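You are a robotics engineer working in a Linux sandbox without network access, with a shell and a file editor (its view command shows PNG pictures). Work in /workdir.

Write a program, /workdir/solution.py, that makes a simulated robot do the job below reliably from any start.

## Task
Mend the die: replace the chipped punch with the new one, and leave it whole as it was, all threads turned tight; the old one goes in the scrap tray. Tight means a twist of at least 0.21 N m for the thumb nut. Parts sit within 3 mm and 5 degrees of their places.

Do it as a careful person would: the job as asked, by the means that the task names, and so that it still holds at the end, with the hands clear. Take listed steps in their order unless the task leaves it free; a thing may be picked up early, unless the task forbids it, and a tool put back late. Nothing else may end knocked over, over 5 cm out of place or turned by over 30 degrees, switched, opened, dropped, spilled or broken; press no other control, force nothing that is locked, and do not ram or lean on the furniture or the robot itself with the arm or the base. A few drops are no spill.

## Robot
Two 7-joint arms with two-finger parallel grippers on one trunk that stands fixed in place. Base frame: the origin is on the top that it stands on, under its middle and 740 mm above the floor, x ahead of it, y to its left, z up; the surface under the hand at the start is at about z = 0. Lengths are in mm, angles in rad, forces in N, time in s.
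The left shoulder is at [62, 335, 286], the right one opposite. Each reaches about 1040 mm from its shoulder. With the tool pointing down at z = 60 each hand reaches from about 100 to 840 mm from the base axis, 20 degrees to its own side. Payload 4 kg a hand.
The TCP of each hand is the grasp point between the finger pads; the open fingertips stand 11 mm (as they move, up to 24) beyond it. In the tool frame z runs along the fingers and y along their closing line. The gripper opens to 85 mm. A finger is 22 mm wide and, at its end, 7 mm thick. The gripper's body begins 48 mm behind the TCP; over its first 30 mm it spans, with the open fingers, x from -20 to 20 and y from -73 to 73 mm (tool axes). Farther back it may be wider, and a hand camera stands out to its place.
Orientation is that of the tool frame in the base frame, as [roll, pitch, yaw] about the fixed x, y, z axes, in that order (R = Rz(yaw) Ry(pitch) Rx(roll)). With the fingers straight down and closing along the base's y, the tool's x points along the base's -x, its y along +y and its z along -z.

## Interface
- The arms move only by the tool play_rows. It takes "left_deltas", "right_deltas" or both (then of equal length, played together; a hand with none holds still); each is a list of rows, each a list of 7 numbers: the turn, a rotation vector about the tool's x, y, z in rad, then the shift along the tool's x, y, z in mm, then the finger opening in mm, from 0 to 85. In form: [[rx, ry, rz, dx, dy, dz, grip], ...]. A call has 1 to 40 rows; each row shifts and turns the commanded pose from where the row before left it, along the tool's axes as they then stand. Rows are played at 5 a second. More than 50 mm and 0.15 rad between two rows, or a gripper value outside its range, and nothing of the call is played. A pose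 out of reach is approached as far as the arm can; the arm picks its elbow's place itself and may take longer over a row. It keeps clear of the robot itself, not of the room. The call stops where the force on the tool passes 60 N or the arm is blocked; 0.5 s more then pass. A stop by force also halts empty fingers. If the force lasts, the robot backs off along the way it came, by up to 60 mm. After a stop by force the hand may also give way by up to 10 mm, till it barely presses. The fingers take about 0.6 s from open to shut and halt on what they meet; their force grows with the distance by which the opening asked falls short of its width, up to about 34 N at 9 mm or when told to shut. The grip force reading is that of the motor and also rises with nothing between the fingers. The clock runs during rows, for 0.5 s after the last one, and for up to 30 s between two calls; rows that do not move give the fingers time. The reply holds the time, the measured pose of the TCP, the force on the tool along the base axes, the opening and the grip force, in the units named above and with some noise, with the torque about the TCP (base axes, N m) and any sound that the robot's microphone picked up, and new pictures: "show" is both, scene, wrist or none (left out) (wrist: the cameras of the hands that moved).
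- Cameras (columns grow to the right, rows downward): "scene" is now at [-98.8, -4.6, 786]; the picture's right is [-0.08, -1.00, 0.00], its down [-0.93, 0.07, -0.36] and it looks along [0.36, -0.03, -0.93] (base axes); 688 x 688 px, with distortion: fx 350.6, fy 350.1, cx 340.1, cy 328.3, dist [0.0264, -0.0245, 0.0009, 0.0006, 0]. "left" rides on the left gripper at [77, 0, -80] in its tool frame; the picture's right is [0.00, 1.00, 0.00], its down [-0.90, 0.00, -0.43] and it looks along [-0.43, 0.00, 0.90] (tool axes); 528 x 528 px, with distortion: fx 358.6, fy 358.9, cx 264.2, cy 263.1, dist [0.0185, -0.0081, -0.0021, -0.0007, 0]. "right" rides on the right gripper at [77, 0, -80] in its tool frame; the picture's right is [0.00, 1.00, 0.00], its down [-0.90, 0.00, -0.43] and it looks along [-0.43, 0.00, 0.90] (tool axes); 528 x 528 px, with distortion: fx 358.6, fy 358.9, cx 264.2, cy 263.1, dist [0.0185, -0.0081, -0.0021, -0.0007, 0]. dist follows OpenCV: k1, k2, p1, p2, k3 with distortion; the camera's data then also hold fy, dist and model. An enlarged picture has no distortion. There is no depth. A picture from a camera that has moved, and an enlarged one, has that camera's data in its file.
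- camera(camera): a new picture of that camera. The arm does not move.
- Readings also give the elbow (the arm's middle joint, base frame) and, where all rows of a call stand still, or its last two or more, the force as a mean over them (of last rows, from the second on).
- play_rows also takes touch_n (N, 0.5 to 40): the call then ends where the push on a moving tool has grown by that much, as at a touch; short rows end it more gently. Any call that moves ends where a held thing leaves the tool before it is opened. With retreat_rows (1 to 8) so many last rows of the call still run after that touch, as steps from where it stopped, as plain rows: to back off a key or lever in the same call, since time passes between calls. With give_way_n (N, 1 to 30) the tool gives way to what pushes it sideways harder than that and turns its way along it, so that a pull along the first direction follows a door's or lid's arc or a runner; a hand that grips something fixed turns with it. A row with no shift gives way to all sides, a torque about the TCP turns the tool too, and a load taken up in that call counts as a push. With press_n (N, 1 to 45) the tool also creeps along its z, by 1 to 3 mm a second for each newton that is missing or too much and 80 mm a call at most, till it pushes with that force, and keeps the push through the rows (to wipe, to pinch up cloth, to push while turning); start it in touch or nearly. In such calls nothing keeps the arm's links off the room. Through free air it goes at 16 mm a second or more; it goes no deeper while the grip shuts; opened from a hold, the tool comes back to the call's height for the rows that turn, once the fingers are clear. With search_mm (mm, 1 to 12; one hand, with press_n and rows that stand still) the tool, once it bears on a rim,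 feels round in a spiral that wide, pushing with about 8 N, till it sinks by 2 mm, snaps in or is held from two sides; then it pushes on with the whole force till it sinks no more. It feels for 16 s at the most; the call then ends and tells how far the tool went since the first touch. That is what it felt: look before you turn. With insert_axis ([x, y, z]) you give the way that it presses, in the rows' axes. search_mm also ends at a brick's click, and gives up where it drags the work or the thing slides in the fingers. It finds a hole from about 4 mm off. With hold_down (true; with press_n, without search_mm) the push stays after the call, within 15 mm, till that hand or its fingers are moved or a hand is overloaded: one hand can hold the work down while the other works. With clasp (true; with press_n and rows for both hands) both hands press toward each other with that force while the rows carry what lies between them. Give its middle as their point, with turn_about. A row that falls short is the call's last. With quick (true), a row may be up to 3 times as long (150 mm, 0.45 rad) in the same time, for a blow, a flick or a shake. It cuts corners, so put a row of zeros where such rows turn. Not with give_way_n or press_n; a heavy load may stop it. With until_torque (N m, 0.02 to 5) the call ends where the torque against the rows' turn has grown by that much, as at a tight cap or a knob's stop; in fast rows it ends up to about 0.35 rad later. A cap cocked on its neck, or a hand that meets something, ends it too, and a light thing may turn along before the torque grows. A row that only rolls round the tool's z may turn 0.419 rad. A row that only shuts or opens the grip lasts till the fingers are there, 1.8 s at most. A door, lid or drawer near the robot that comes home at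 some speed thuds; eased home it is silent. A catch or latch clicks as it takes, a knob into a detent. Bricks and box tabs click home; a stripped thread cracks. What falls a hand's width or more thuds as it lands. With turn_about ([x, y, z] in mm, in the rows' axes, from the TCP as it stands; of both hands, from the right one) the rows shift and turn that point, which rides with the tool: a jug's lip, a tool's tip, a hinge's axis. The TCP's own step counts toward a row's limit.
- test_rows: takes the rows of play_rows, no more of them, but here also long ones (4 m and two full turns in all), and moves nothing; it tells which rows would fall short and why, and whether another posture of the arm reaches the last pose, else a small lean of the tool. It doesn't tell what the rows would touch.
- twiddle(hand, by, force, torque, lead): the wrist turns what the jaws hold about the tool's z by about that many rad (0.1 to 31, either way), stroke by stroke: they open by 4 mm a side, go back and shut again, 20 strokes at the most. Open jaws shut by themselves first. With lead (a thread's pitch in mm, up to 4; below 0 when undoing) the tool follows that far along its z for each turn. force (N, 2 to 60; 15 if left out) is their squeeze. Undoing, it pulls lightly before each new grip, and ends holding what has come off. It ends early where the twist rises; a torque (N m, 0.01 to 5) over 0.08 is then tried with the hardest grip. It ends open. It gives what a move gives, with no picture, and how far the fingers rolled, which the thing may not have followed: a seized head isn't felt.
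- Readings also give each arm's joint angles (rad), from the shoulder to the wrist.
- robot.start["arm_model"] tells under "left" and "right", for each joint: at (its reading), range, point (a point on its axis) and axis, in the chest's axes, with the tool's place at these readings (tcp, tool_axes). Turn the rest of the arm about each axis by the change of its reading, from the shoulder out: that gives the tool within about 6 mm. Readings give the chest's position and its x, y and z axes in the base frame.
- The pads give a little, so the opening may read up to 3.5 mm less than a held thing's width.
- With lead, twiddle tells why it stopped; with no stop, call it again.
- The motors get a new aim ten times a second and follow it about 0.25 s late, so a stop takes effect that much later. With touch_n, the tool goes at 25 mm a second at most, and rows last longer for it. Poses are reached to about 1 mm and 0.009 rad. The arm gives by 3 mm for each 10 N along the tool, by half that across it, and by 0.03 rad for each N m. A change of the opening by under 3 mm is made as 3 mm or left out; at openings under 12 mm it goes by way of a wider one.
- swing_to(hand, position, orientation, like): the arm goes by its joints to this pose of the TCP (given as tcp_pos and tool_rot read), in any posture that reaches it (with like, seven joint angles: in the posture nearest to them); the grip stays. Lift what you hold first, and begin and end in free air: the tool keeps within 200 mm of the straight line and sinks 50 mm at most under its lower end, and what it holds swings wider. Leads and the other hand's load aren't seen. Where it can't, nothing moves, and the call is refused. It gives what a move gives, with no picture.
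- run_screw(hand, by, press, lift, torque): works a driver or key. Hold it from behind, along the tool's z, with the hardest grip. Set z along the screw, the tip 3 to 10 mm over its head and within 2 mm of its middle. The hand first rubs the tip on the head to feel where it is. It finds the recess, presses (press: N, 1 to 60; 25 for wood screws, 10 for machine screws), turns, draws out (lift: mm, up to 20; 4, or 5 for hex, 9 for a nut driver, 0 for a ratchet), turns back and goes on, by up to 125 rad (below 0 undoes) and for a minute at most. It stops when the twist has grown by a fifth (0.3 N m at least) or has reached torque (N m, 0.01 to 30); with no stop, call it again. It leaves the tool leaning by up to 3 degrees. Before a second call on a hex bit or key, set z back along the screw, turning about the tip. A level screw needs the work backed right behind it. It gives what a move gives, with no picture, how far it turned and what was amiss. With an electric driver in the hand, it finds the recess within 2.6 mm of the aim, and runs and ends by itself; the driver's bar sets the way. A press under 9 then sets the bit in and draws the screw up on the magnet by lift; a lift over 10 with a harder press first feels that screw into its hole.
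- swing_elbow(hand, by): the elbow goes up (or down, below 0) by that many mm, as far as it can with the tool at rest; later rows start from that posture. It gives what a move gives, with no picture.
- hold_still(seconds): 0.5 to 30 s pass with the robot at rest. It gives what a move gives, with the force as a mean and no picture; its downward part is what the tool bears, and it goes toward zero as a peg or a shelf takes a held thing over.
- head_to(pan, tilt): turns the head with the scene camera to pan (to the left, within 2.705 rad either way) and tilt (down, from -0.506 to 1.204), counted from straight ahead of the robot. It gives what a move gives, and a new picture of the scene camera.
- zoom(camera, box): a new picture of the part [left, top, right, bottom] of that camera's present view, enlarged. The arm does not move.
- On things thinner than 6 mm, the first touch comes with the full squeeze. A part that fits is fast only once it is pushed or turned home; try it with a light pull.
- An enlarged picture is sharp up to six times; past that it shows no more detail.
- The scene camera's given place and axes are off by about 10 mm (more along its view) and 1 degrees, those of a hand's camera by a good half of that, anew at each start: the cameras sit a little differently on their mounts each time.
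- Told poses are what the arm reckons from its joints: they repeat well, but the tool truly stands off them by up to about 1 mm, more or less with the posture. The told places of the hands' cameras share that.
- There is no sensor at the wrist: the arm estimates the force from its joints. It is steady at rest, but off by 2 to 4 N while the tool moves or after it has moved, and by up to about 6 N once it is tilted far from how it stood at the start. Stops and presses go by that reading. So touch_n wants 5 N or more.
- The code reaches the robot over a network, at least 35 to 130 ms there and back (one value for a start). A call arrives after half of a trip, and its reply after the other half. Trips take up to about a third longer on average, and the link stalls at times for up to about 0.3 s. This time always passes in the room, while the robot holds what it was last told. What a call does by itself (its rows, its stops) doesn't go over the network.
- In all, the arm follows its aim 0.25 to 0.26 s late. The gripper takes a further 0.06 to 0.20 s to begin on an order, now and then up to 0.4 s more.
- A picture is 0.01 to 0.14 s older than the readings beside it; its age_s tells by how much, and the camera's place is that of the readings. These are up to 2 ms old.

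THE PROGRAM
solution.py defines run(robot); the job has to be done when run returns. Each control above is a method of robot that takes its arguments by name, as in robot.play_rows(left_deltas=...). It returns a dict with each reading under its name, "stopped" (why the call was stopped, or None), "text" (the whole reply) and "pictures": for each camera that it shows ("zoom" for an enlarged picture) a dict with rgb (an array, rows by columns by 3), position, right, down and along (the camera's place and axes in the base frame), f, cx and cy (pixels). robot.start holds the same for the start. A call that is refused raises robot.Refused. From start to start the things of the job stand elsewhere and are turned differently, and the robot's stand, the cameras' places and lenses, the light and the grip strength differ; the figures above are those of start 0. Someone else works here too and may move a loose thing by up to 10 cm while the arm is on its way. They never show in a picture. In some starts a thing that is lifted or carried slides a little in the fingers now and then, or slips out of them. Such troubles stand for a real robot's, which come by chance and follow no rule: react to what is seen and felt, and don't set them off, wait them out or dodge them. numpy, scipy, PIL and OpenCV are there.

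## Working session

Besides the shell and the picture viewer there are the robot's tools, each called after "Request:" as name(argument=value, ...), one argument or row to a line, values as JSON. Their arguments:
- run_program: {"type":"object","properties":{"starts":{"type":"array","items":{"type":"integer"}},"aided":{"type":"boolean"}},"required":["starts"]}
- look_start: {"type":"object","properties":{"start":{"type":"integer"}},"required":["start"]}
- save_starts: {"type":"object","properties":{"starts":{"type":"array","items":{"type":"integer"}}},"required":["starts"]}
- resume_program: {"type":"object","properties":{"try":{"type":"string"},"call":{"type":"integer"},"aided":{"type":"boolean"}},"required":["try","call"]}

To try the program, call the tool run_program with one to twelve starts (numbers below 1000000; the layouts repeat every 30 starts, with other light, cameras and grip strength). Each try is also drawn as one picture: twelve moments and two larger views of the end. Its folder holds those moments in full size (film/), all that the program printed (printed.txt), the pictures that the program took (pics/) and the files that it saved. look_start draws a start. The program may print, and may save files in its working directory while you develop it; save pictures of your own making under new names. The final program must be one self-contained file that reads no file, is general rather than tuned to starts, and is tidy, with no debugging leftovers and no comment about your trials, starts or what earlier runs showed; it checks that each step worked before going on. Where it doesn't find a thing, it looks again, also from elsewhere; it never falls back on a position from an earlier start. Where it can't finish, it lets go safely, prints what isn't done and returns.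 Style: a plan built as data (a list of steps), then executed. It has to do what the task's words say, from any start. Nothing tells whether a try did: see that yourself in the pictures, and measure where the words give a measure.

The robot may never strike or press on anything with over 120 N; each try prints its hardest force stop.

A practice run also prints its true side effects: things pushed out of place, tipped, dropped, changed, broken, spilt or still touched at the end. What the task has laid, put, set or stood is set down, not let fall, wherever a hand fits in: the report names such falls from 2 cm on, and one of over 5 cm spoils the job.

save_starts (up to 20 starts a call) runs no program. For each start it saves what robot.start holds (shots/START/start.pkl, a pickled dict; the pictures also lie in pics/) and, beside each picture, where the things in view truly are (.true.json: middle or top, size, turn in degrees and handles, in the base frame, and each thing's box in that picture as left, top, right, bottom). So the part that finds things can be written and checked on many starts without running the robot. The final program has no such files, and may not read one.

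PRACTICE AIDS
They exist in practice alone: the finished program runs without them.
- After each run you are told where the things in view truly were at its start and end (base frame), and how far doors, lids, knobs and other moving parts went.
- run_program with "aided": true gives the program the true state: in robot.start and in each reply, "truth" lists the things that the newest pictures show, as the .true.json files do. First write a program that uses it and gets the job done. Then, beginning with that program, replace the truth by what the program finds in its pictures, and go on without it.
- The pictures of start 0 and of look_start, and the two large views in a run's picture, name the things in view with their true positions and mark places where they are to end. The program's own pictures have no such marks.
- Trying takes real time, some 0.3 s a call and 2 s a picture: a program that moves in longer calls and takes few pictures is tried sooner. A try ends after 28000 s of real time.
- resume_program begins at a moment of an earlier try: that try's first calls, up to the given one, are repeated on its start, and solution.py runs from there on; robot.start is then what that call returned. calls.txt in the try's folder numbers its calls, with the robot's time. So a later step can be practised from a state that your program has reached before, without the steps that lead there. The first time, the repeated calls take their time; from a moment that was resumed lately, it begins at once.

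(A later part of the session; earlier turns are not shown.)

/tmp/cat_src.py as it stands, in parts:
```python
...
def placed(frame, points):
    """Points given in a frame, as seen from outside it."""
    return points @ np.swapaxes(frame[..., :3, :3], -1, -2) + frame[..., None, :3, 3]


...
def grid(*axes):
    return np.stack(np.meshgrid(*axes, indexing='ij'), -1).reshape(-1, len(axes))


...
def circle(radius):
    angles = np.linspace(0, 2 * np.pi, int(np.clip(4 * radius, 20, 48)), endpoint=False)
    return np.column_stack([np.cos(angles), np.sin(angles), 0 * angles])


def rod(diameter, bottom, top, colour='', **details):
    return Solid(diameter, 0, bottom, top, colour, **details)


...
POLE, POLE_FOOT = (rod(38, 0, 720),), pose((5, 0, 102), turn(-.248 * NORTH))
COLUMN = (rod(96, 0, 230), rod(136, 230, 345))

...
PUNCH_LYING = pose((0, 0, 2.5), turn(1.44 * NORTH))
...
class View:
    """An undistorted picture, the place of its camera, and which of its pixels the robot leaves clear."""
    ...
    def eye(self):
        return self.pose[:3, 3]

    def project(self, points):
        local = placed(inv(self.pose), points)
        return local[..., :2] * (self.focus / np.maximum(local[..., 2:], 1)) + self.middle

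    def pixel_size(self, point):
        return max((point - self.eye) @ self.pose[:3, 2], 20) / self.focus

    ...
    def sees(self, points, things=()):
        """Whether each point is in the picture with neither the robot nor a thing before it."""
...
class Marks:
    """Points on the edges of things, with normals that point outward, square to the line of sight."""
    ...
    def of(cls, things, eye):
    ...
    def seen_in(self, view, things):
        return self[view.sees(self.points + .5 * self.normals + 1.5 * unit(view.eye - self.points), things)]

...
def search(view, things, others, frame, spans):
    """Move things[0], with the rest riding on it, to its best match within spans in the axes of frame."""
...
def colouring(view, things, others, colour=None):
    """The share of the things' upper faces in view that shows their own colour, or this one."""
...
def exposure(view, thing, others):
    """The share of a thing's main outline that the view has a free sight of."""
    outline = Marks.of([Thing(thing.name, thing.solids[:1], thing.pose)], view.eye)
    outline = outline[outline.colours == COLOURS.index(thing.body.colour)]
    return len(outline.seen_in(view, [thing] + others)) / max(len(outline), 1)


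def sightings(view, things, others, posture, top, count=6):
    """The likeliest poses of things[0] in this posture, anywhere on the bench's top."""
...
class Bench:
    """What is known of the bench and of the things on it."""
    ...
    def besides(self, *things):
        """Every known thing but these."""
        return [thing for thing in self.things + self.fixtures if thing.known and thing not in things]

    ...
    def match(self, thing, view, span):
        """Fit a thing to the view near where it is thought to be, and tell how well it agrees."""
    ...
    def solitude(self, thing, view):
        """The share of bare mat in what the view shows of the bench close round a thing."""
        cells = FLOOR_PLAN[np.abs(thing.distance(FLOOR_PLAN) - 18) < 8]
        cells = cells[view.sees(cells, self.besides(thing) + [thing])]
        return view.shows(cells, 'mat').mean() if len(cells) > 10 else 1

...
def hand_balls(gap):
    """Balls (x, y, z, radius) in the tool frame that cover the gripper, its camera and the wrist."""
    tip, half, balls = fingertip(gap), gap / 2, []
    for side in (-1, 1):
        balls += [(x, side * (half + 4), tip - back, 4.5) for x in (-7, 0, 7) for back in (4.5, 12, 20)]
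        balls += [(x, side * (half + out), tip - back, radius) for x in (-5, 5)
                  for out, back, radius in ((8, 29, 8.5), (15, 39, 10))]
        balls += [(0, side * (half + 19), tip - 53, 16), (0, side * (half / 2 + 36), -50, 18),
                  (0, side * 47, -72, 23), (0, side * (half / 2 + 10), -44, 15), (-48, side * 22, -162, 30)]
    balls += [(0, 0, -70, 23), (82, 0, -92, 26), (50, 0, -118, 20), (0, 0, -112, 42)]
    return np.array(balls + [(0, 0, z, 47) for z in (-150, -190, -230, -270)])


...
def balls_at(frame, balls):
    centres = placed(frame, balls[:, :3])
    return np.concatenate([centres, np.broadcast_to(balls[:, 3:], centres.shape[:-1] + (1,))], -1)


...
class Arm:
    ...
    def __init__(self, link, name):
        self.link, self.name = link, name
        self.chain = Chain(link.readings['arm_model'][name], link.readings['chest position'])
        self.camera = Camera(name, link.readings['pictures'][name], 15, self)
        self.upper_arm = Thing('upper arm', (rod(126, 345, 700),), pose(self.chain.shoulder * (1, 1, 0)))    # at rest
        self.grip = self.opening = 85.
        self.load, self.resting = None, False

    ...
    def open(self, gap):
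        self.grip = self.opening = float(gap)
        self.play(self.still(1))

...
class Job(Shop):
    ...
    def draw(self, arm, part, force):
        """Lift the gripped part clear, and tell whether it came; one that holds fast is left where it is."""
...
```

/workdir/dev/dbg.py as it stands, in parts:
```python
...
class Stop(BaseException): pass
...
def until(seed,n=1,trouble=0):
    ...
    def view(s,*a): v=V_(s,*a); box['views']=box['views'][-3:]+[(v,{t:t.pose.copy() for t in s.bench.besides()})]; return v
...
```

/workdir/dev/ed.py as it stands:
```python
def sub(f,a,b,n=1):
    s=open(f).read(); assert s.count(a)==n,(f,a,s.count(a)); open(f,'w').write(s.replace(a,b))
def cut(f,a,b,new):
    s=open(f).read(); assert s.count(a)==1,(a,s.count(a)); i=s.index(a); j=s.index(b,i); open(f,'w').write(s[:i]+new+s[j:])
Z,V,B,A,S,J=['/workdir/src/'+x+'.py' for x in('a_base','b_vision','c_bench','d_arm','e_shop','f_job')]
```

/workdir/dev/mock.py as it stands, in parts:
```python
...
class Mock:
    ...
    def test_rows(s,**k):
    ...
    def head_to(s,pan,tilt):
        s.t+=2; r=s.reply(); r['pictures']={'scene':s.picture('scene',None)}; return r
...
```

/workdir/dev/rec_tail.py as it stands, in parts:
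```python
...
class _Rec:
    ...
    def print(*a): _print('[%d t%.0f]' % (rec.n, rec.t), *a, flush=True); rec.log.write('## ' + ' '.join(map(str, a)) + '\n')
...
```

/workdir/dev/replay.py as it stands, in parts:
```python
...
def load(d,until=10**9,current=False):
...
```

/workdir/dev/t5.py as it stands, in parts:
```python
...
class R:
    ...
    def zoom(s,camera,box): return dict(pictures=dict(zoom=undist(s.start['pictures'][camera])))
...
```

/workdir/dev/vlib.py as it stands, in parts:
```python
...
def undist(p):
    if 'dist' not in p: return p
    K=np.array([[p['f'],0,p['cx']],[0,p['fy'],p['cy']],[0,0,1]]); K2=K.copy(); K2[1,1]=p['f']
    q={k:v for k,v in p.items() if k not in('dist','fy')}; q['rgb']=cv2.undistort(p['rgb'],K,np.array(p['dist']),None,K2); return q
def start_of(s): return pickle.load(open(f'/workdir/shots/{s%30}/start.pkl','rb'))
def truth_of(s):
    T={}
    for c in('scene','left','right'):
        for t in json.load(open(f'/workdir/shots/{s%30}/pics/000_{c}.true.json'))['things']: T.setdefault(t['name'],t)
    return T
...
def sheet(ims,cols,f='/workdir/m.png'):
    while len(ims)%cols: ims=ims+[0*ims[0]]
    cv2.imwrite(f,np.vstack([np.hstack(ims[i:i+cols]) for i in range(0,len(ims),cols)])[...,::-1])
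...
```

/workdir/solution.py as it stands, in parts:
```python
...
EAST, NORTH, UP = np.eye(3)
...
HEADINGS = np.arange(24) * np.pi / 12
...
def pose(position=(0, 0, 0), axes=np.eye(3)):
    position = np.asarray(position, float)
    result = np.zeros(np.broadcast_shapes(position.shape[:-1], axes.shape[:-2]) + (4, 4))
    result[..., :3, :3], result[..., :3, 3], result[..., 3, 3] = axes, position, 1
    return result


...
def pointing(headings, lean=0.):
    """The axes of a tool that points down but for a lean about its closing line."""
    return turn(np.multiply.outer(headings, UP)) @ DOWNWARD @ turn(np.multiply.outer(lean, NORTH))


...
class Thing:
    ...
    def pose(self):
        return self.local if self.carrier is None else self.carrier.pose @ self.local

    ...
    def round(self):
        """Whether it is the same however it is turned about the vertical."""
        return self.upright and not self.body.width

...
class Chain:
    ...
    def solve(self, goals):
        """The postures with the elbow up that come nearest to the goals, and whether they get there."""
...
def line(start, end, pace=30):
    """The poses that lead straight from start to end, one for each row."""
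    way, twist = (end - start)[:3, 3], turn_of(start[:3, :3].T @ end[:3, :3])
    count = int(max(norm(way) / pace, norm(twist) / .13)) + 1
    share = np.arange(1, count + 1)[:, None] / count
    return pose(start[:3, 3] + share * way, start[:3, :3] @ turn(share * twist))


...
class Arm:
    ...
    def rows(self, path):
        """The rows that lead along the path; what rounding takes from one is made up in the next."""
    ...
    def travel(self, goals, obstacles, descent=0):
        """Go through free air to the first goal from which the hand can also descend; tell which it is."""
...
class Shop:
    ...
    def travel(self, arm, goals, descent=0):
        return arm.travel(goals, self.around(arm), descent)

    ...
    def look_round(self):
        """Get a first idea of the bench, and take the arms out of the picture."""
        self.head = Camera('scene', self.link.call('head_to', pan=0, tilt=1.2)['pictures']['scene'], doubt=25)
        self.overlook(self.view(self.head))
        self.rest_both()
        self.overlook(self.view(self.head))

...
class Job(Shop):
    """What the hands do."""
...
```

```bash
cd /workdir && cat runs/*/log.txt | grep test_rows | grep -v "every row" | cut -c1-260 | sed 's/^[0-9]* t[0-9.]* R[0-9]* //' | sort | uniq -c | sort -rn | head -12; cat dev/vlib.py | head -40; python3 -c "
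exec(open('/workdir/dev/vlib.py').read())
for s in (2,23,26):
    T=truth_of(s); print(s,{k:(v.get('centre',v.get('top')),v.get('yaw')) for k,v in T.items() if 'nut' in k or 'die base' in k})
"
```

```text
import os,sys,pickle,time,json,glob,linecache,numpy as np,cv2
src=''.join(open(f).read() for f in sorted(glob.glob('/workdir/src/[a-z]_*.py')))
open('/tmp/cat_src.py','w').write(src)
exec(compile(src,'/tmp/cat_src.py','exec'))
np.set_printoptions(precision=2,suppress=True,linewidth=200)
def undist(p):
    if 'dist' not in p: return p
    K=np.array([[p['f'],0,p['cx']],[0,p['fy'],p['cy']],[0,0,1]]); K2=K.copy(); K2[1,1]=p['f']
    q={k:v for k,v in p.items() if k not in('dist','fy')}; q['rgb']=cv2.undistort(p['rgb'],K,np.array(p['dist']),None,K2); return q
def start_of(s): return pickle.load(open(f'/workdir/shots/{s%30}/start.pkl','rb'))
def truth_of(s):
    T={}
    for c in('scene','left','right'):
        for t in json.load(open(f'/workdir/shots/{s%30}/pics/000_{c}.true.json'))['things']: T.setdefault(t['name'],t)
    return T
def draw(v,things,others=(),k=1,mask=True):
    im=np.ascontiguousarray(cv2.resize(v.rgb,None,fx=k,fy=k,interpolation=cv2.INTER_CUBIC).clip(0,255).astype(np.uint8))
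    if mask:
        c=cv2.resize(v.clear.astype(np.uint8),None,fx=k,fy=k,interpolation=cv2.INTER_NEAREST)
        im[cv2.morphologyEx(c,cv2.MORPH_GRADIENT,np.ones((2,2)))>0]=(0,255,255)
    things=list(things)
    if things:
      m=Marks.of(things,v.eye).seen_in(v,things+list(others))
      if len(m):
        miss,cl=m.offsets(v,1.5); sl=max(.6,v.pixel_size(m.points.mean(0)))
        for p,e,c in zip(v.project(m.points),miss,cl):
            cv2.circle(im,tuple(np.int32(((p+.5)*k-.5)*16)),16,(255,0,255) if abs(e)<sl and c>.2 else (255,255,255),-1,cv2.LINE_AA,4)
    return im
def sheet(ims,cols,f='/workdir/m.png'):
    while len(ims)%cols: ims=ims+[0*ims[0]]
    cv2.imwrite(f,np.vstack([np.hstack(ims[i:i+cols]) for i in range(0,len(ims),cols)])[...,::-1])
def flat(x,y,yaw=0,z=0): return pose((x,y,z),turn(yaw*UP))
def show(T): return '%7.2f %7.2f %6.2f yaw %7.2f tilt %.2f'%(*T[:3,3],np.degrees(heading(T)-np.pi/2),np.degrees(np.arccos(min(1,T[2,2]))))
def dataset(name): return pickle.load(open(f'/workdir/data/{name}.pkl','rb'))
class _Cam: pass
def view_of(e,corr=None):
    c=_Cam(); c.doubt=e['doubt']; c.correction=e['corr'] if corr is None else corr
    return View({**e['pic'],'rgb':np.ascontiguousarray(cv2.imread('/workdir/'+e['pic']['file'])[...,::-1])},c,e['balls'])
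def bench_of(S):
    b=Bench(S['columns'])
2 {'die base': ([62.0, -154.0, 57.0], 67.0), 'thumb nut': ([42.0, -202.0, 105.0], 67.0)}
23 {'die base': ([107.0, -149.0, 57.0], 80.0), 'thumb nut': ([97.0, -200.0, 105.0], 80.0)}
26 {'die base': ([163.0, -246.0, 57.0], -44.0), 'thumb nut': ([126.0, -210.0, 105.0], -44.0)}
```

```bash
cd /workdir && cat > dev/probe_tail.py <<'EOF'

def run(robot):
    job = Job(robot); job.look_round()
    right, left = job.arms
    col = right.chain.points[0] * (1, 1, 0)
    print('col', col, 'q right', right.angles, right.pose[:3, 3])
    for b in (np.radians(98), np.radians(62), np.radians(20)):
      d = np.array([np.cos(b), np.sin(b), 0])
      job.travel(left, pose((330, -40, 330), pointing(np.array(-2.0)))[None])
      for z in (123, 175, 270):
        out = []
        for h in HEADINGS:
            far = pose(col + 250 * d + z * UP, pointing(h))
            if b < 1: far = pose(col + 250 * d + z * UP, pointing(h))
            q, ok = left.chain.solve(far)
            mid = line(left.pose, far, 1000)
            mid = mid[np.unique(np.linspace(0, len(mid) - 1, 4).round().astype(int))]
            path = np.concatenate([mid, [pose(col + r * d + z * UP, pointing(h)) for r in np.arange(245, 70, -5)]])[:40]
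            t = robot.test_rows(left_deltas=left.rows(path))['text']
            print('P', round(np.degrees(b)), z, round(np.degrees(h)), len(mid), t.replace('\n', ' | ')[:700])
    for pan, tilt in ((-1.4, 1.0), (0, 1.2)):
        robot.head_to(pan=pan, tilt=tilt)
        robot.zoom(camera='scene', box=[150, 150, 550, 550])
EOF
cat src/[a-z]_*.py dev/probe_tail.py > solution.py
```

```text
(no output)
```

Request:
run_program(
  starts=[2],
)

```text
start 2: the program ran to its end; ended at 52 s after 240 calls; force stops 0; side effects: none; picture: runs/013_start2/film.png
truly, at the start (base frame, mm): die base middle [62.0, -154.0, 57.0], turned 67.0 degrees; punch plate middle [62.0, -154.0, 65.0], turned 67.0 degrees; punch middle [238.0, -82.0, 22.0], turned -140.0 degrees; backing plate middle [62.0, -154.0, 79.0], turned 67.0 degrees; shank plate middle [62.0, -154.0, 106.0], turned 67.0 degrees; thumb nut middle [42.0, -202.0, 105.0], turned 67.0 degrees; thumb nut middle [82.0, -106.0, 105.0], turned 67.0 degrees; scrap tray top [127.0, 150.0, 4.0], turned 100.0 degrees
truly, at the end (base frame, mm): die base middle [62.0, -154.0, 57.0], turned 67.0 degrees; punch plate middle [62.0, -154.0, 65.0], turned 67.0 degrees; punch middle [238.0, -82.0, 22.0], turned -140.0 degrees; backing plate middle [62.0, -154.0, 79.0], turned 67.0 degrees; shank plate middle [62.0, -154.0, 106.0], turned 67.0 degrees; thumb nut middle [42.0, -202.0, 105.0], turned 67.0 degrees; thumb nut middle [82.0, -106.0, 105.0], turned 67.0 degrees; scrap tray top [127.0, 150.0, 4.0], turned 100.0 degrees; scrap tray middle [127.0, 150.0, 13.0], turned 100.0 degrees
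 reaches the last pose from here)
P 20 270 150 4 left hand would fall short: row 36, 37, 38, 39 (row 36: the arm would meet the other arm; short by 8.0 mm and 0.0 rad; no clear posture reaches the last pose from here)
P 20 270 165 4 left hand would fall short: row 31, 32, 33, 34, 35, 36, 37, 38, 39 (row 31: the arm would meet the other arm; short by 3.0 mm and 0.0 rad; no clear posture reaches the last pose from here)
P 20 270 180 4 left hand would fall short: row 28, 29, 30, 31, 32, 33, 34, 35, 36, 37, 38, 39 (row 28: the arm would meet the other arm; short by 6.0 mm and 0.0 rad; no clear posture reaches the last pose from here)
P 20 270 195 4 left hand would fall short: row 27, 28, 29, 30, 31, 32, 33, 34, 35, 36, 37, 38, 39 (row 27: the arm would meet the other arm; short by 6.0 mm and 0.0 rad; no clear posture reaches the last pose from here)
P 20 270 210 4 left hand would fall short: row 27, 28, 29, 30, 31, 32, 33, 34, 35, 36, 37, 38, 39 (row 27: the arm would meet the other arm; short by 6.0 mm and 0.0 rad; no clear posture reaches the last pose from here)
P 20 270 225 3 left hand would fall short: row 27, 28, 29, 30, 31, 32, 33, 34, 35, 36, 37, 38 (row 27: the arm would meet the other arm; short by 7.0 mm and 0.0 rad; no clear posture reaches the last pose from here)
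P 20 270 240 1 left hand would fall short: row 28, 29, 30, 31, 32, 33, 34, 35, 36 (row 28: the arm would meet the other arm; short by 5.0 mm and 0.0 rad; no clear posture reaches the last pose from here)
P 20 270 255 2 left hand would fall short: row 33, 34, 35, 36, 37 (row 33: the arm would meet the other arm; short by 5.0 mm and 0.0 rad; no clear posture reaches the last pose from here)
P 20 270 270 4 left hand would fall short: row 38, 39 (row 38: the arm would meet the other arm; short by 7.0 mm and 0.0 rad; no clear posture reaches the last pose from here)
P 20 270 285 4 every row is in reach
P 20 270 300 4 every row is in reach
P 20 270 315 4 left hand would fall short: row 38, 39 (row 38: the arm would meet the other arm; short by 5.0 mm and 0.0 rad; no clear posture reaches the last pose from here)
P 20 270 330 4 left hand would fall short: row 36, 37, 38, 39 (row 36: the arm would meet the other arm; short by 7.0 mm and 0.0 rad; no clear posture reaches the last pose from here)
P 20 270 345 4 left hand would fall short: row 31, 32, 33, 34, 35, 36, 37, 38, 39 (row 31: the arm would meet the other arm; short by 3.0 mm and 0.0 rad; no clear posture reaches the last pose from here)
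```

```bash
cd /workdir && head -4 runs/013_start2/printed.txt | cut -c1-300; python3 - <<'EOF'
import re,collections
R=collections.defaultdict(dict)
for l in open('/workdir/runs/013_start2/printed.txt'):
    if l.startswith('P '):
        _,b,z,h,n=l.split()[:5]; m=re.search(r'\(row (\d+): ([^;]*)',l)
        R[b,z][int(h)]='  --' if not m else '%3d%s'%(245-5*(int(m[1])-int(n)-1), 'o' if 'other arm' in m[2] else 'b' if 'body' in m[2] else '?')
print(' '*9,' '.join('%4d'%h for h in range(0,360,15)))
for k,v in R.items(): print('%3s %4s '%k,' '.join(v[h] for h in sorted(v)))
EOF
ls runs/013_start2/pics | grep png
```

```text
col [  59.9 -329.9    0. ] q right [-1.489  0.052  0.089  1.585 -0.003  1.51   0.003] [  60.4 -665.1  375.6]
P 98 123 0 4 left hand would fall short: row 34, 35, 36, 37, 38, 39 (row 34: the arm would meet the other arm; short by 7.0 mm and 0.0 rad; no clear posture reaches the last pose from here; it does with the tool turned by [-0.367, -0.367, 0.0] rad about the base axes)
P 98 123 15 4 left hand would fall short: row 24, 25, 26, 27, 28, 29, 30, 31, 32, 33, 34, 35, 36, 37, 38, 39 (row 24: the arm would meet the robot's body; short by 8.0 mm and 0.0 rad; no clear posture reaches the last pose from here; it does with the tool turned by [-0.262, -0.454, 0.0] rad about th
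P 98 123 30 4 left hand would fall short: row 4, 5, 6, 7, 8, 9, 10, 11, 12, 13, 14, 15, 16, 17, 18, 19, 20, 21, 22, 23, 24, 25, 26, 27, 28, 29, 30, 31, 32, 33, 34, 35, 36, 37, 38, 39 (row 4: the arm would meet the robot's body; short by 14.0 mm and 0.087 rad; no clear posture reaches the last pose f
             0   15   30   45   60   75   90  105  120  135  150  165  180  195  210  225  240  255  270  285  300  315  330  345
 98  123  100o 150b 250b 250b 250b 115b 120b 250b 250b 120o 125o 130o 145o 145o 135o 125o 120o 115b 120b 250b 250b 105b  95o 100o
 98  175  100o 140b 250b 250b 250b 115o 120o 120o 120o 120o 125o 140o 140o 140o 140o 120o 115o 115o 120o 120o 120o 105o  95o 100o
 98  270   95o 120b 235b 250b 250b 115o 115o 115o 115o 115o 120o 130o 130o 115o 115o 100o 110o 115o 115o 115o 115o 105o  95o  90o
 62  123  105o 100o 135b 215b 250b 125b 115b 125o 135o 140o 150o 150o 135o 135o 120o 120b 125b 125b 115b 100b 100o 105o 105o 105o
 62  175  110o 105o 135b 215b 250b 125o 120o 115o 130o 140o 150o 150o 140o 130o 120o 125o 125o 125o 120o 105o 100o 110o 110o 105o
 62  270    --  80o 135b 215b 250b 130o 125o 110o 105o 110o 110o 100o 100o  85o 100o 120o 130o 130o 125o 110o  90o  75o  75o   --
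 20  123  125b 125b 125b 160b 250? 140o 145o 150o 150o 140o 140o 130o 125b 125b 125b 120b 105b 105o 110o 110o 110o 110o 105o 105b
 20  175  125o 130o 130o 170? 250? 140o 150o 160o 160o 145o 140o 130o 125o 130o 130o 125o 110o 110o 115o 115o 115o 120o 110o 110o
 20  270  130o 135o 135o 230? 250?  95o  95o  95o  95o  95o  90o 115o 130o 135o 135o 130o 115o  95o  80o   --   --  80o  90o 115o
000_left.png
000_right.png
000_scene.png
001_scene.png
002_zoom.png
014_zoom.png
244_scene.png
245_zoom.png
246_scene.png
247_zoom.png
```

```bash
cd /workdir && python3 -c "
import cv2,numpy as np
a=[cv2.imread('runs/013_start2/pics/%s.png'%n) for n in ('244_scene','246_scene')]
cv2.imwrite('m.png',np.hstack(a))"
```

```text
(no output)
```

View /workdir/m.png

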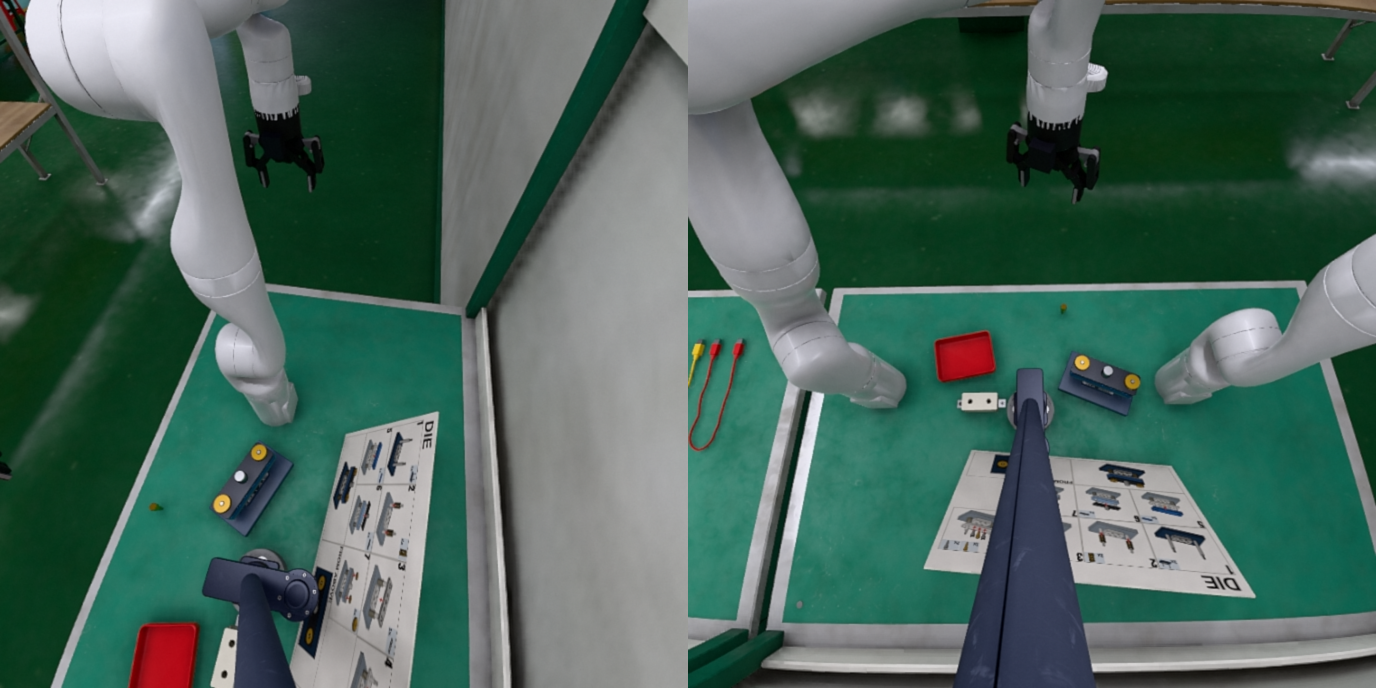

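```bash
cd /workdir && python3 -c "
exec(open('/workdir/dev/vlib.py').read())
import json
ims=[]
a=cv2.imread('runs/013_start2/pics/246_scene.png')[...,::-1]; ims.append(cv2.resize(a[0:230,260:490],(600,600),interpolation=cv2.INTER_CUBIC))
a=cv2.imread('runs/013_start2/film/'+sorted(os.listdir('runs/013_start2/film'))[-1])[...,::-1]; print(sorted(os.listdir('runs/013_start2/film')),a.shape); ims.append(cv2.resize(a,(800,600)))
cv2.imwrite('m.png',np.hstack(ims)[...,::-1])
"; tail -5 runs/013_start2/calls.txt | cut -c1-300; grep -n swing runs/013_start2/calls.txt | cut -c1-300 | tail -5
```

```text
['00_0s.png', '01_1s.png', '02_10s.png', '03_16s.png', '04_24s.png', '05_30s.png', '06_37s.png', '07_42s.png', '08_47s.png', '09_50s.png', '10_52s.png', '11_52s.png'] (400, 640, 3)
236 48.3 s test_rows
237 50.3 s head_to
238 50.3 s zoom
239 52.3 s head_to
240 52.4 s zoom
13:13 32.3 s swing_to
14:14 34.7 s swing_to
15:15 36.9 s swing_to
89:89 41.0 s swing_to
163:163 45.1 s swing_to
```

View /workdir/m.png

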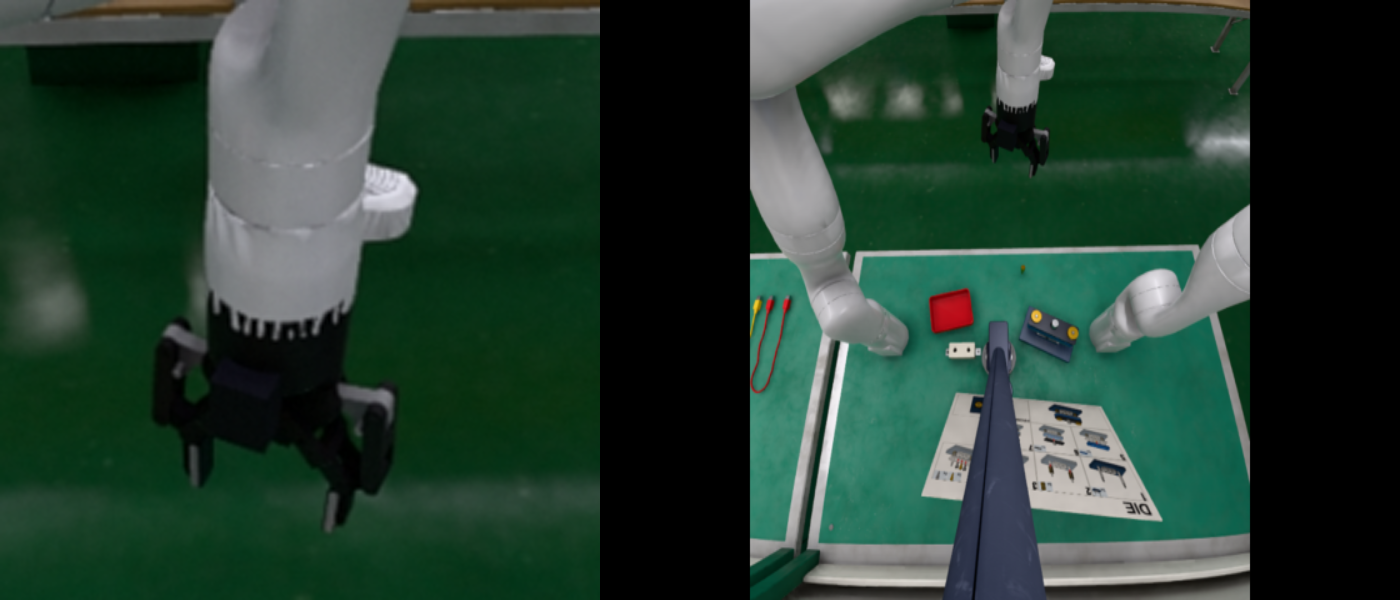

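```bash
cd /workdir && cat > /tmp/h.py <<'EOF'
exec(open('/workdir/dev/vlib.py').read())
ims=[]
class R: pass
def over(p,T,gap=85):
    c=type('c',(),dict(doubt=1,correction=np.eye(4)))(); p=undist(p); v=View(p,c,np.zeros((0,4)))
    B=balls_at(T,hand_balls(gap)); px=v.project(B[:,:3]); m=v.project(placed(T,np.array([[0,0,-90.]])))[0]
    x0,y0=int(max(m[0]-100,0)),int(max(m[1]-110,0)); k=2.5
    im=np.ascontiguousarray(cv2.resize(p['rgb'][y0:y0+200,x0:x0+200],None,fx=k,fy=k,interpolation=cv2.INTER_CUBIC)); im=(255*(im/255)**.6).astype(np.uint8)
    for b,q,h in zip(B,px,hand_balls(gap)):
        if abs(h[0])>40: cv2.circle(im,tuple(np.int32((q-[x0,y0])*k)),int(b[3]/v.pixel_size(b[:3])*k),(255,0,0) if h[0]>0 else (0,0,255),1)
    return cv2.resize(im,(500,500))
for s,h in ((0,'left'),(2,'right')):
    st=start_of(s); T=pose(st[h+'_tcp_pos'],Rotation.from_euler('xyz',st[h+'_tool_rot']).as_matrix()); ims.append(over(st['pictures']['scene'],T))
j=json.load(open('/workdir/runs/013_start2/pics/246_scene.json')); print(j)
p=dict(start_of(2)['pictures']['scene']); p['rgb']=np.ascontiguousarray(cv2.imread('/workdir/runs/013_start2/pics/246_scene.png')[...,::-1])
for k in('position','right','down','along'):
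    if k in j: p[k]=j[k]
ims.append(over(p,pose((330,-40,330),pointing(np.array(-2.0)))))
sheet(ims,3)
EOF
python3 /tmp/h.py
```

```text
{'position': [-98.6, 0.1, 785.9], 'right': [0.0007, -1.0, 0.0], 'down': [-0.9323, -0.0007, -0.3618], 'along': [0.3618, 0.0003, -0.9323], 'f': 350.7, 'cx': 340.1, 'cy': 328.3, 'fy': 350.1, 'dist': [0.0264, -0.0245, 0.0009, 0.0006, 0], 'model': 'radial', 'age_s': 0.097}
```

View /workdir/m.png

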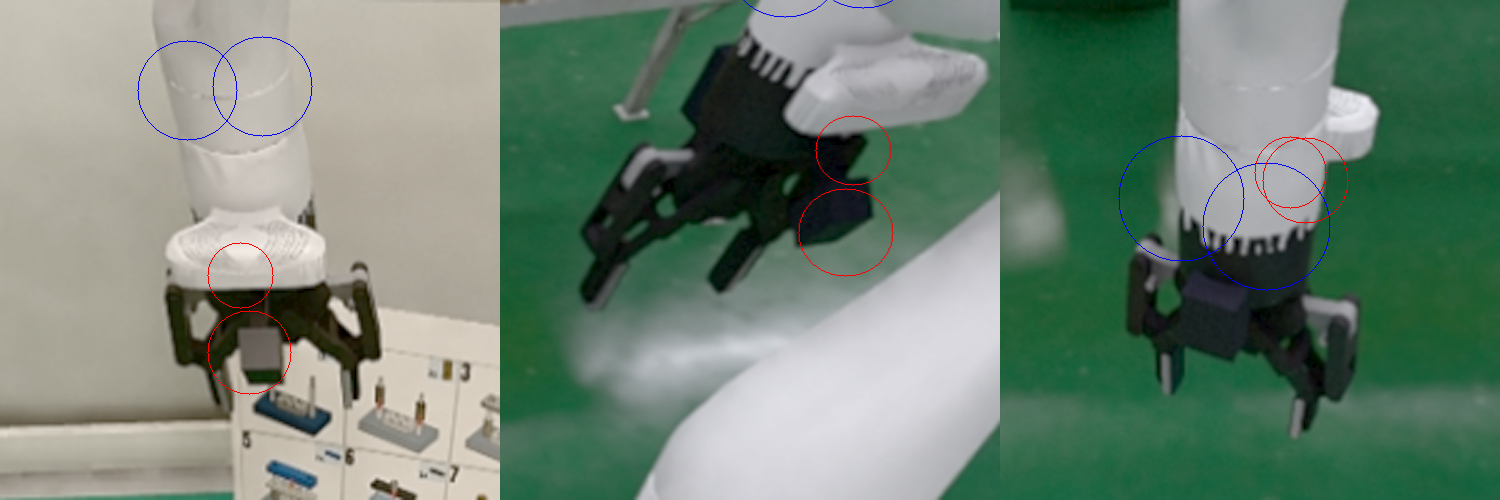

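```bash
cd /workdir && cat > /tmp/h.py <<'EOF'
exec(open('/workdir/dev/vlib.py').read())
ims=[]
BOX=[((45,80),(-46,46),(-160,-135),(255,0,0)),((-50,-35),(-17,17),(-122,-90),(0,0,255)),((65,92),(-12,12),(-103,-77),(255,0,255))]
def over(p,T,gap=85):
    c=type('c',(),dict(doubt=1,correction=np.eye(4)))(); p=undist(p); v=View(p,c,np.zeros((0,4)))
    m=v.project(placed(T,np.array([[0,0,-90.]])))[0]
    x0,y0=int(max(m[0]-100,0)),int(max(m[1]-110,0)); k=2.5
    im=np.ascontiguousarray(cv2.resize(p['rgb'][y0:y0+200,x0:x0+200],None,fx=k,fy=k,interpolation=cv2.INTER_CUBIC)); im=(255*(im/255)**.6).astype(np.uint8)
    P=lambda X:np.int32((v.project(placed(T,np.array(X,float)))-[x0,y0])*k)
    for *r,col in BOX:
        C=grid(*r); q=P(C)
        for i in range(8):
            for j in range(i):
                if (C[i]!=C[j]).sum()==1: cv2.line(im,tuple(q[i]),tuple(q[j]),col,1)
    for q in P([(0,46,11),(0,-46,11),(0,0,-138)]): cv2.circle(im,tuple(q),3,(0,255,0),-1)
    return cv2.resize(im,(500,500))
for s,h in ((0,'left'),(2,'right'),(4,'left'),(5,'right'),(8,'left')):
    st=start_of(s); T=pose(st[h+'_tcp_pos'],Rotation.from_euler('xyz',st[h+'_tool_rot']).as_matrix()); ims.append(over(st['pictures']['scene'],T))
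j=json.load(open('/workdir/runs/013_start2/pics/246_scene.json'))
p=dict(start_of(2)['pictures']['scene']); p['rgb']=np.ascontiguousarray(cv2.imread('/workdir/runs/013_start2/pics/246_scene.png')[...,::-1])
for k in('position','right','down','along'): p[k]=j[k]
ims.append(over(p,pose((330,-40,330),pointing(np.array(-2.0)))))
sheet(ims,3)
EOF
python3 /tmp/h.py
```

```text
(no output)
```

View /workdir/m.png

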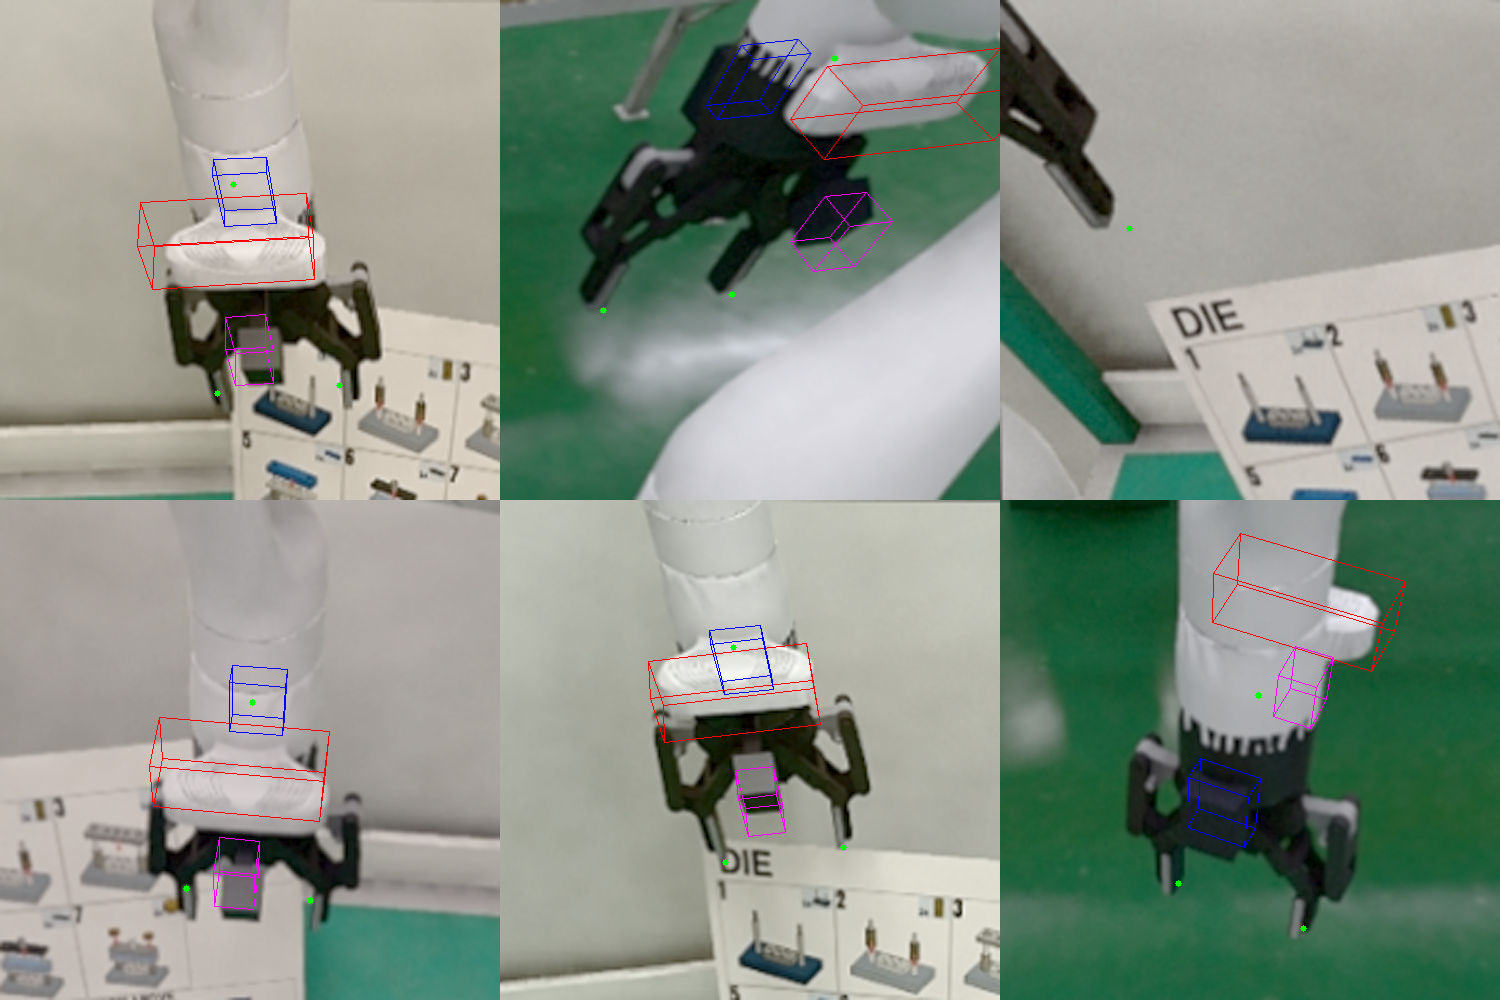

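```bash
cd /workdir && cp -r src old/src_v3 && python3 - <<'EOF'
exec(open('dev/ed.py').read())
sub(A,"""(0, side * (half / 2 + 10), -44, 15), (-48, side * 22, -162, 30)]
    balls += [(0, 0, -70, 23), (82, 0, -92, 26), (50, 0, -118, 20), (0, 0, -112, 42)]
""","""(0, side * (half / 2 + 10), -44, 15), (-36, side * 7, -104, 21)]
    balls += [(58, y, -149, 21) for y in (-29, 0, 29)]
    balls += [(0, 0, -70, 23), (80, 0, -91, 23), (50, 0, -118, 20), (0, 0, -112, 42)]
""")
sub(Z,"COLUMN = (rod(96, 0, 230), rod(136, 230, 345))","COLUMN = (rod(96, 0, 230), rod(112, 230, 345))")
sub(A,"rod(126, 345, 700)","rod(120, 345, 700)")
EOF
export OMP_NUM_THREADS=1 OPENBLAS_NUM_THREADS=1; (python3 dev/mock.py 2 23 26 > /tmp/o1 2>&1 &) ; python3 dev/dbg.py 14 -p; python3 -c "
exec(open('/workdir/dev/vlib.py').read())
print(truth_of(14)['punch'])"; sleep 100; cat /tmp/o1
```

```text
14 t460 find the new punch | the new punch is nowhere to be seen | perform>find []
{'name': 'punch', 'centre': [-14.0, 156.0, 6.0], 'size': [14.0, 14.0, 44.0], 'yaw': -55.0, 'tilt': 83, 'foot_top_z': [-5.0, 17.0], 'box': [273, 403, 282, 424]}
2 ok [] t 1324 real 73 {'zoom': 159, 'swing': 101, 'test': 52, 'play': 524} [] []
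23 ok [] t 1282 real 64 {'zoom': 153, 'swing': 113, 'test': 54, 'play': 469} [] []
```

View /workdir/shots/14/pics/000_scene.png

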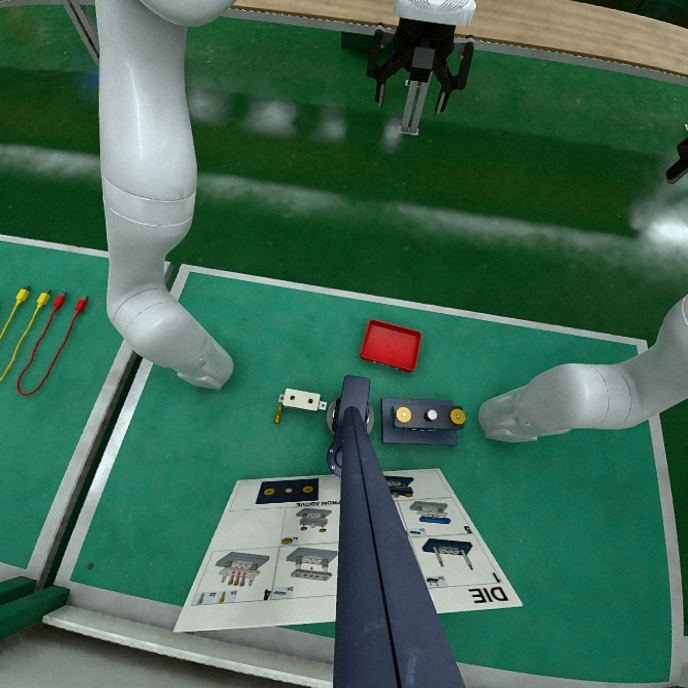

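```bash
cd /workdir && cat /tmp/o1 | tail -1; cat > /tmp/d14.py <<'EOF'
_n=__name__; __name__='x'; exec(open('/workdir/dev/dbg.py').read())
C=Bench.candidates; ims=[]
def cand(s,thing,view):
    r=C(s,thing,view)
    if thing is s.new_punch and len(ims)<6:
        true=M[0].b.new_punch.pose; before=thing.pose; others=s.besides(thing); thing.pose=true; c=thing.centre
        if view.sees(c[None]+10*UP,others)[0]:
            g=sightings(view,[thing],others,PUNCH_LYING,s.top)
            print('view px %.2f'%view.pixel_size(c),'guesses',[(np.round(norm((x-true)[:3,3])),np.round(norm((x-true)[:3,2]),1)) for x in g])
            thing.pose=true; sc=s.match(thing,view,6.7); print('  from truth %.2f'%sc,'col %.2f'%colouring(view,[thing],others),'exp %.2f sol %.2f'%(exposure(view,thing,others),s.solitude(thing,view)),(thing.pose-true)[:3,3], len(Marks.of([thing],view.eye).seen_in(view,[thing]+others)))
            p=view.project(c[None])[0]*6; im=draw(view,[thing],others,6); x,y=np.int32(np.clip(p-250,0,len(im)-500)); ims.append(im[y:y+500,x:x+500])
        thing.pose=before
    return r
Bench.candidates=cand
I0=Mock.__init__; M=[]
def i(s,*a): I0(s,*a); M.append(s)
Mock.__init__=i
until(14); sheet(ims,3)
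EOF
OMP_NUM_THREADS=1 python3 /tmp/d14.py
```

```text
23 ok [] t 1282 real 64 {'zoom': 153, 'swing': 113, 'test': 54, 'play': 469} [] []
14 t66 view px 0.67 | None |  []Traceback (most recent call last):
  File "/tmp/d14.py", line 18, in <module>
    until(14); sheet(ims,3)
               ~~~~~^^^^^^^
  File "<string>", line 31, in sheet
    return _nx.concatenate(arrs, 0, dtype=dtype, casting=casting)
           ~~~~~~~~~~~~~~~^^^^^^^^^^^^^^^^^^^^^^^^^^^^^^^^^^^^^^^
ValueError: need at least one array to concatenate
```

View /workdir/m.png

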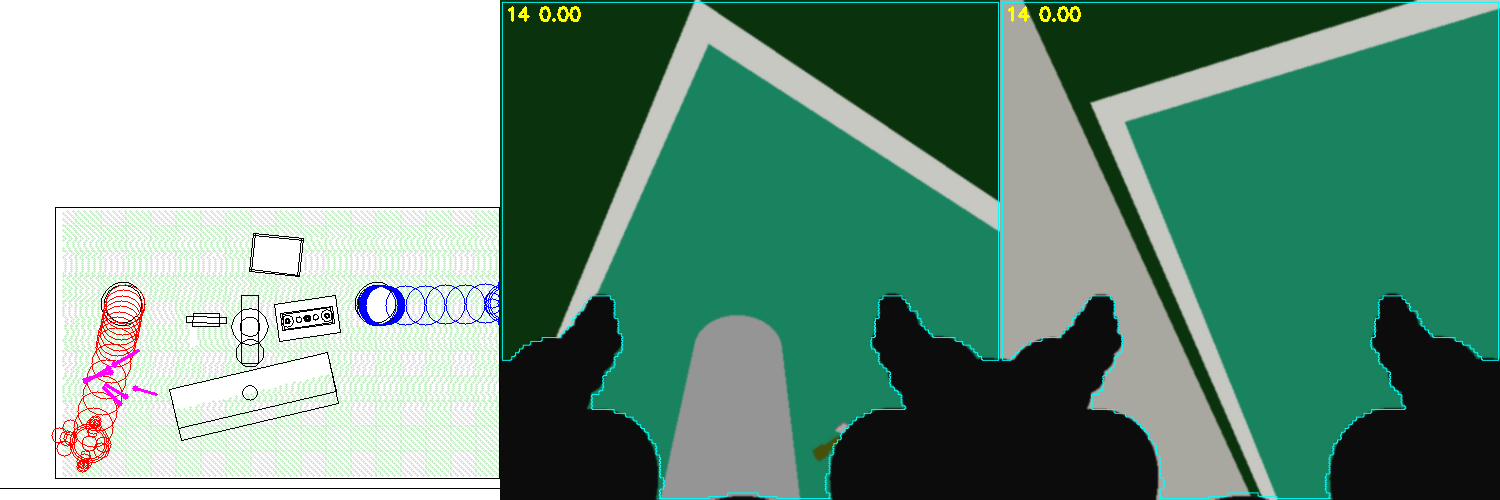

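```bash
cd /workdir && sed -i 's/print(/builtins.print(/g; 1s/^/import builtins; /' /tmp/d14.py && OMP_NUM_THREADS=1 python3 /tmp/d14.py; tail -1 /tmp/o1
```

```text
view px 0.67 guesses [(np.float64(8.0), np.float64(0.1))]
  from truth 0.00 col 0.00 exp 0.92 sol 0.92 [-3.25 -0.63 -0.  ] 100
view px 0.75 guesses []
  from truth 0.00 col 0.00 exp 0.92 sol 0.96 [-2.59 -0.42  0.  ] 99
view px 0.85 guesses [(np.float64(21.0), np.float64(0.3))]
  from truth 0.00 col 0.00 exp 0.92 sol 1.00 [-2.04  0.57  0.  ] 39
view px 0.67 guesses []
  from truth 0.00 col 0.00 exp 0.92 sol 0.92 [-3.24 -0.69  0.  ] 100
view px 0.75 guesses []
  from truth 0.00 col 0.00 exp 0.92 sol 0.95 [-3.13 -0.8   0.  ] 100
view px 0.85 guesses [(np.float64(18.0), np.float64(0.2))]
  from truth 0.00 col 0.00 exp 0.92 sol 0.98 [-1.15  1.33  0.  ] 37
14 t460 find the new punch | the new punch is nowhere to be seen | perform>find []
26 ok [] t 1183 real 61 {'zoom': 151, 'swing': 69, 'test': 47, 'play': 468} [] []
```

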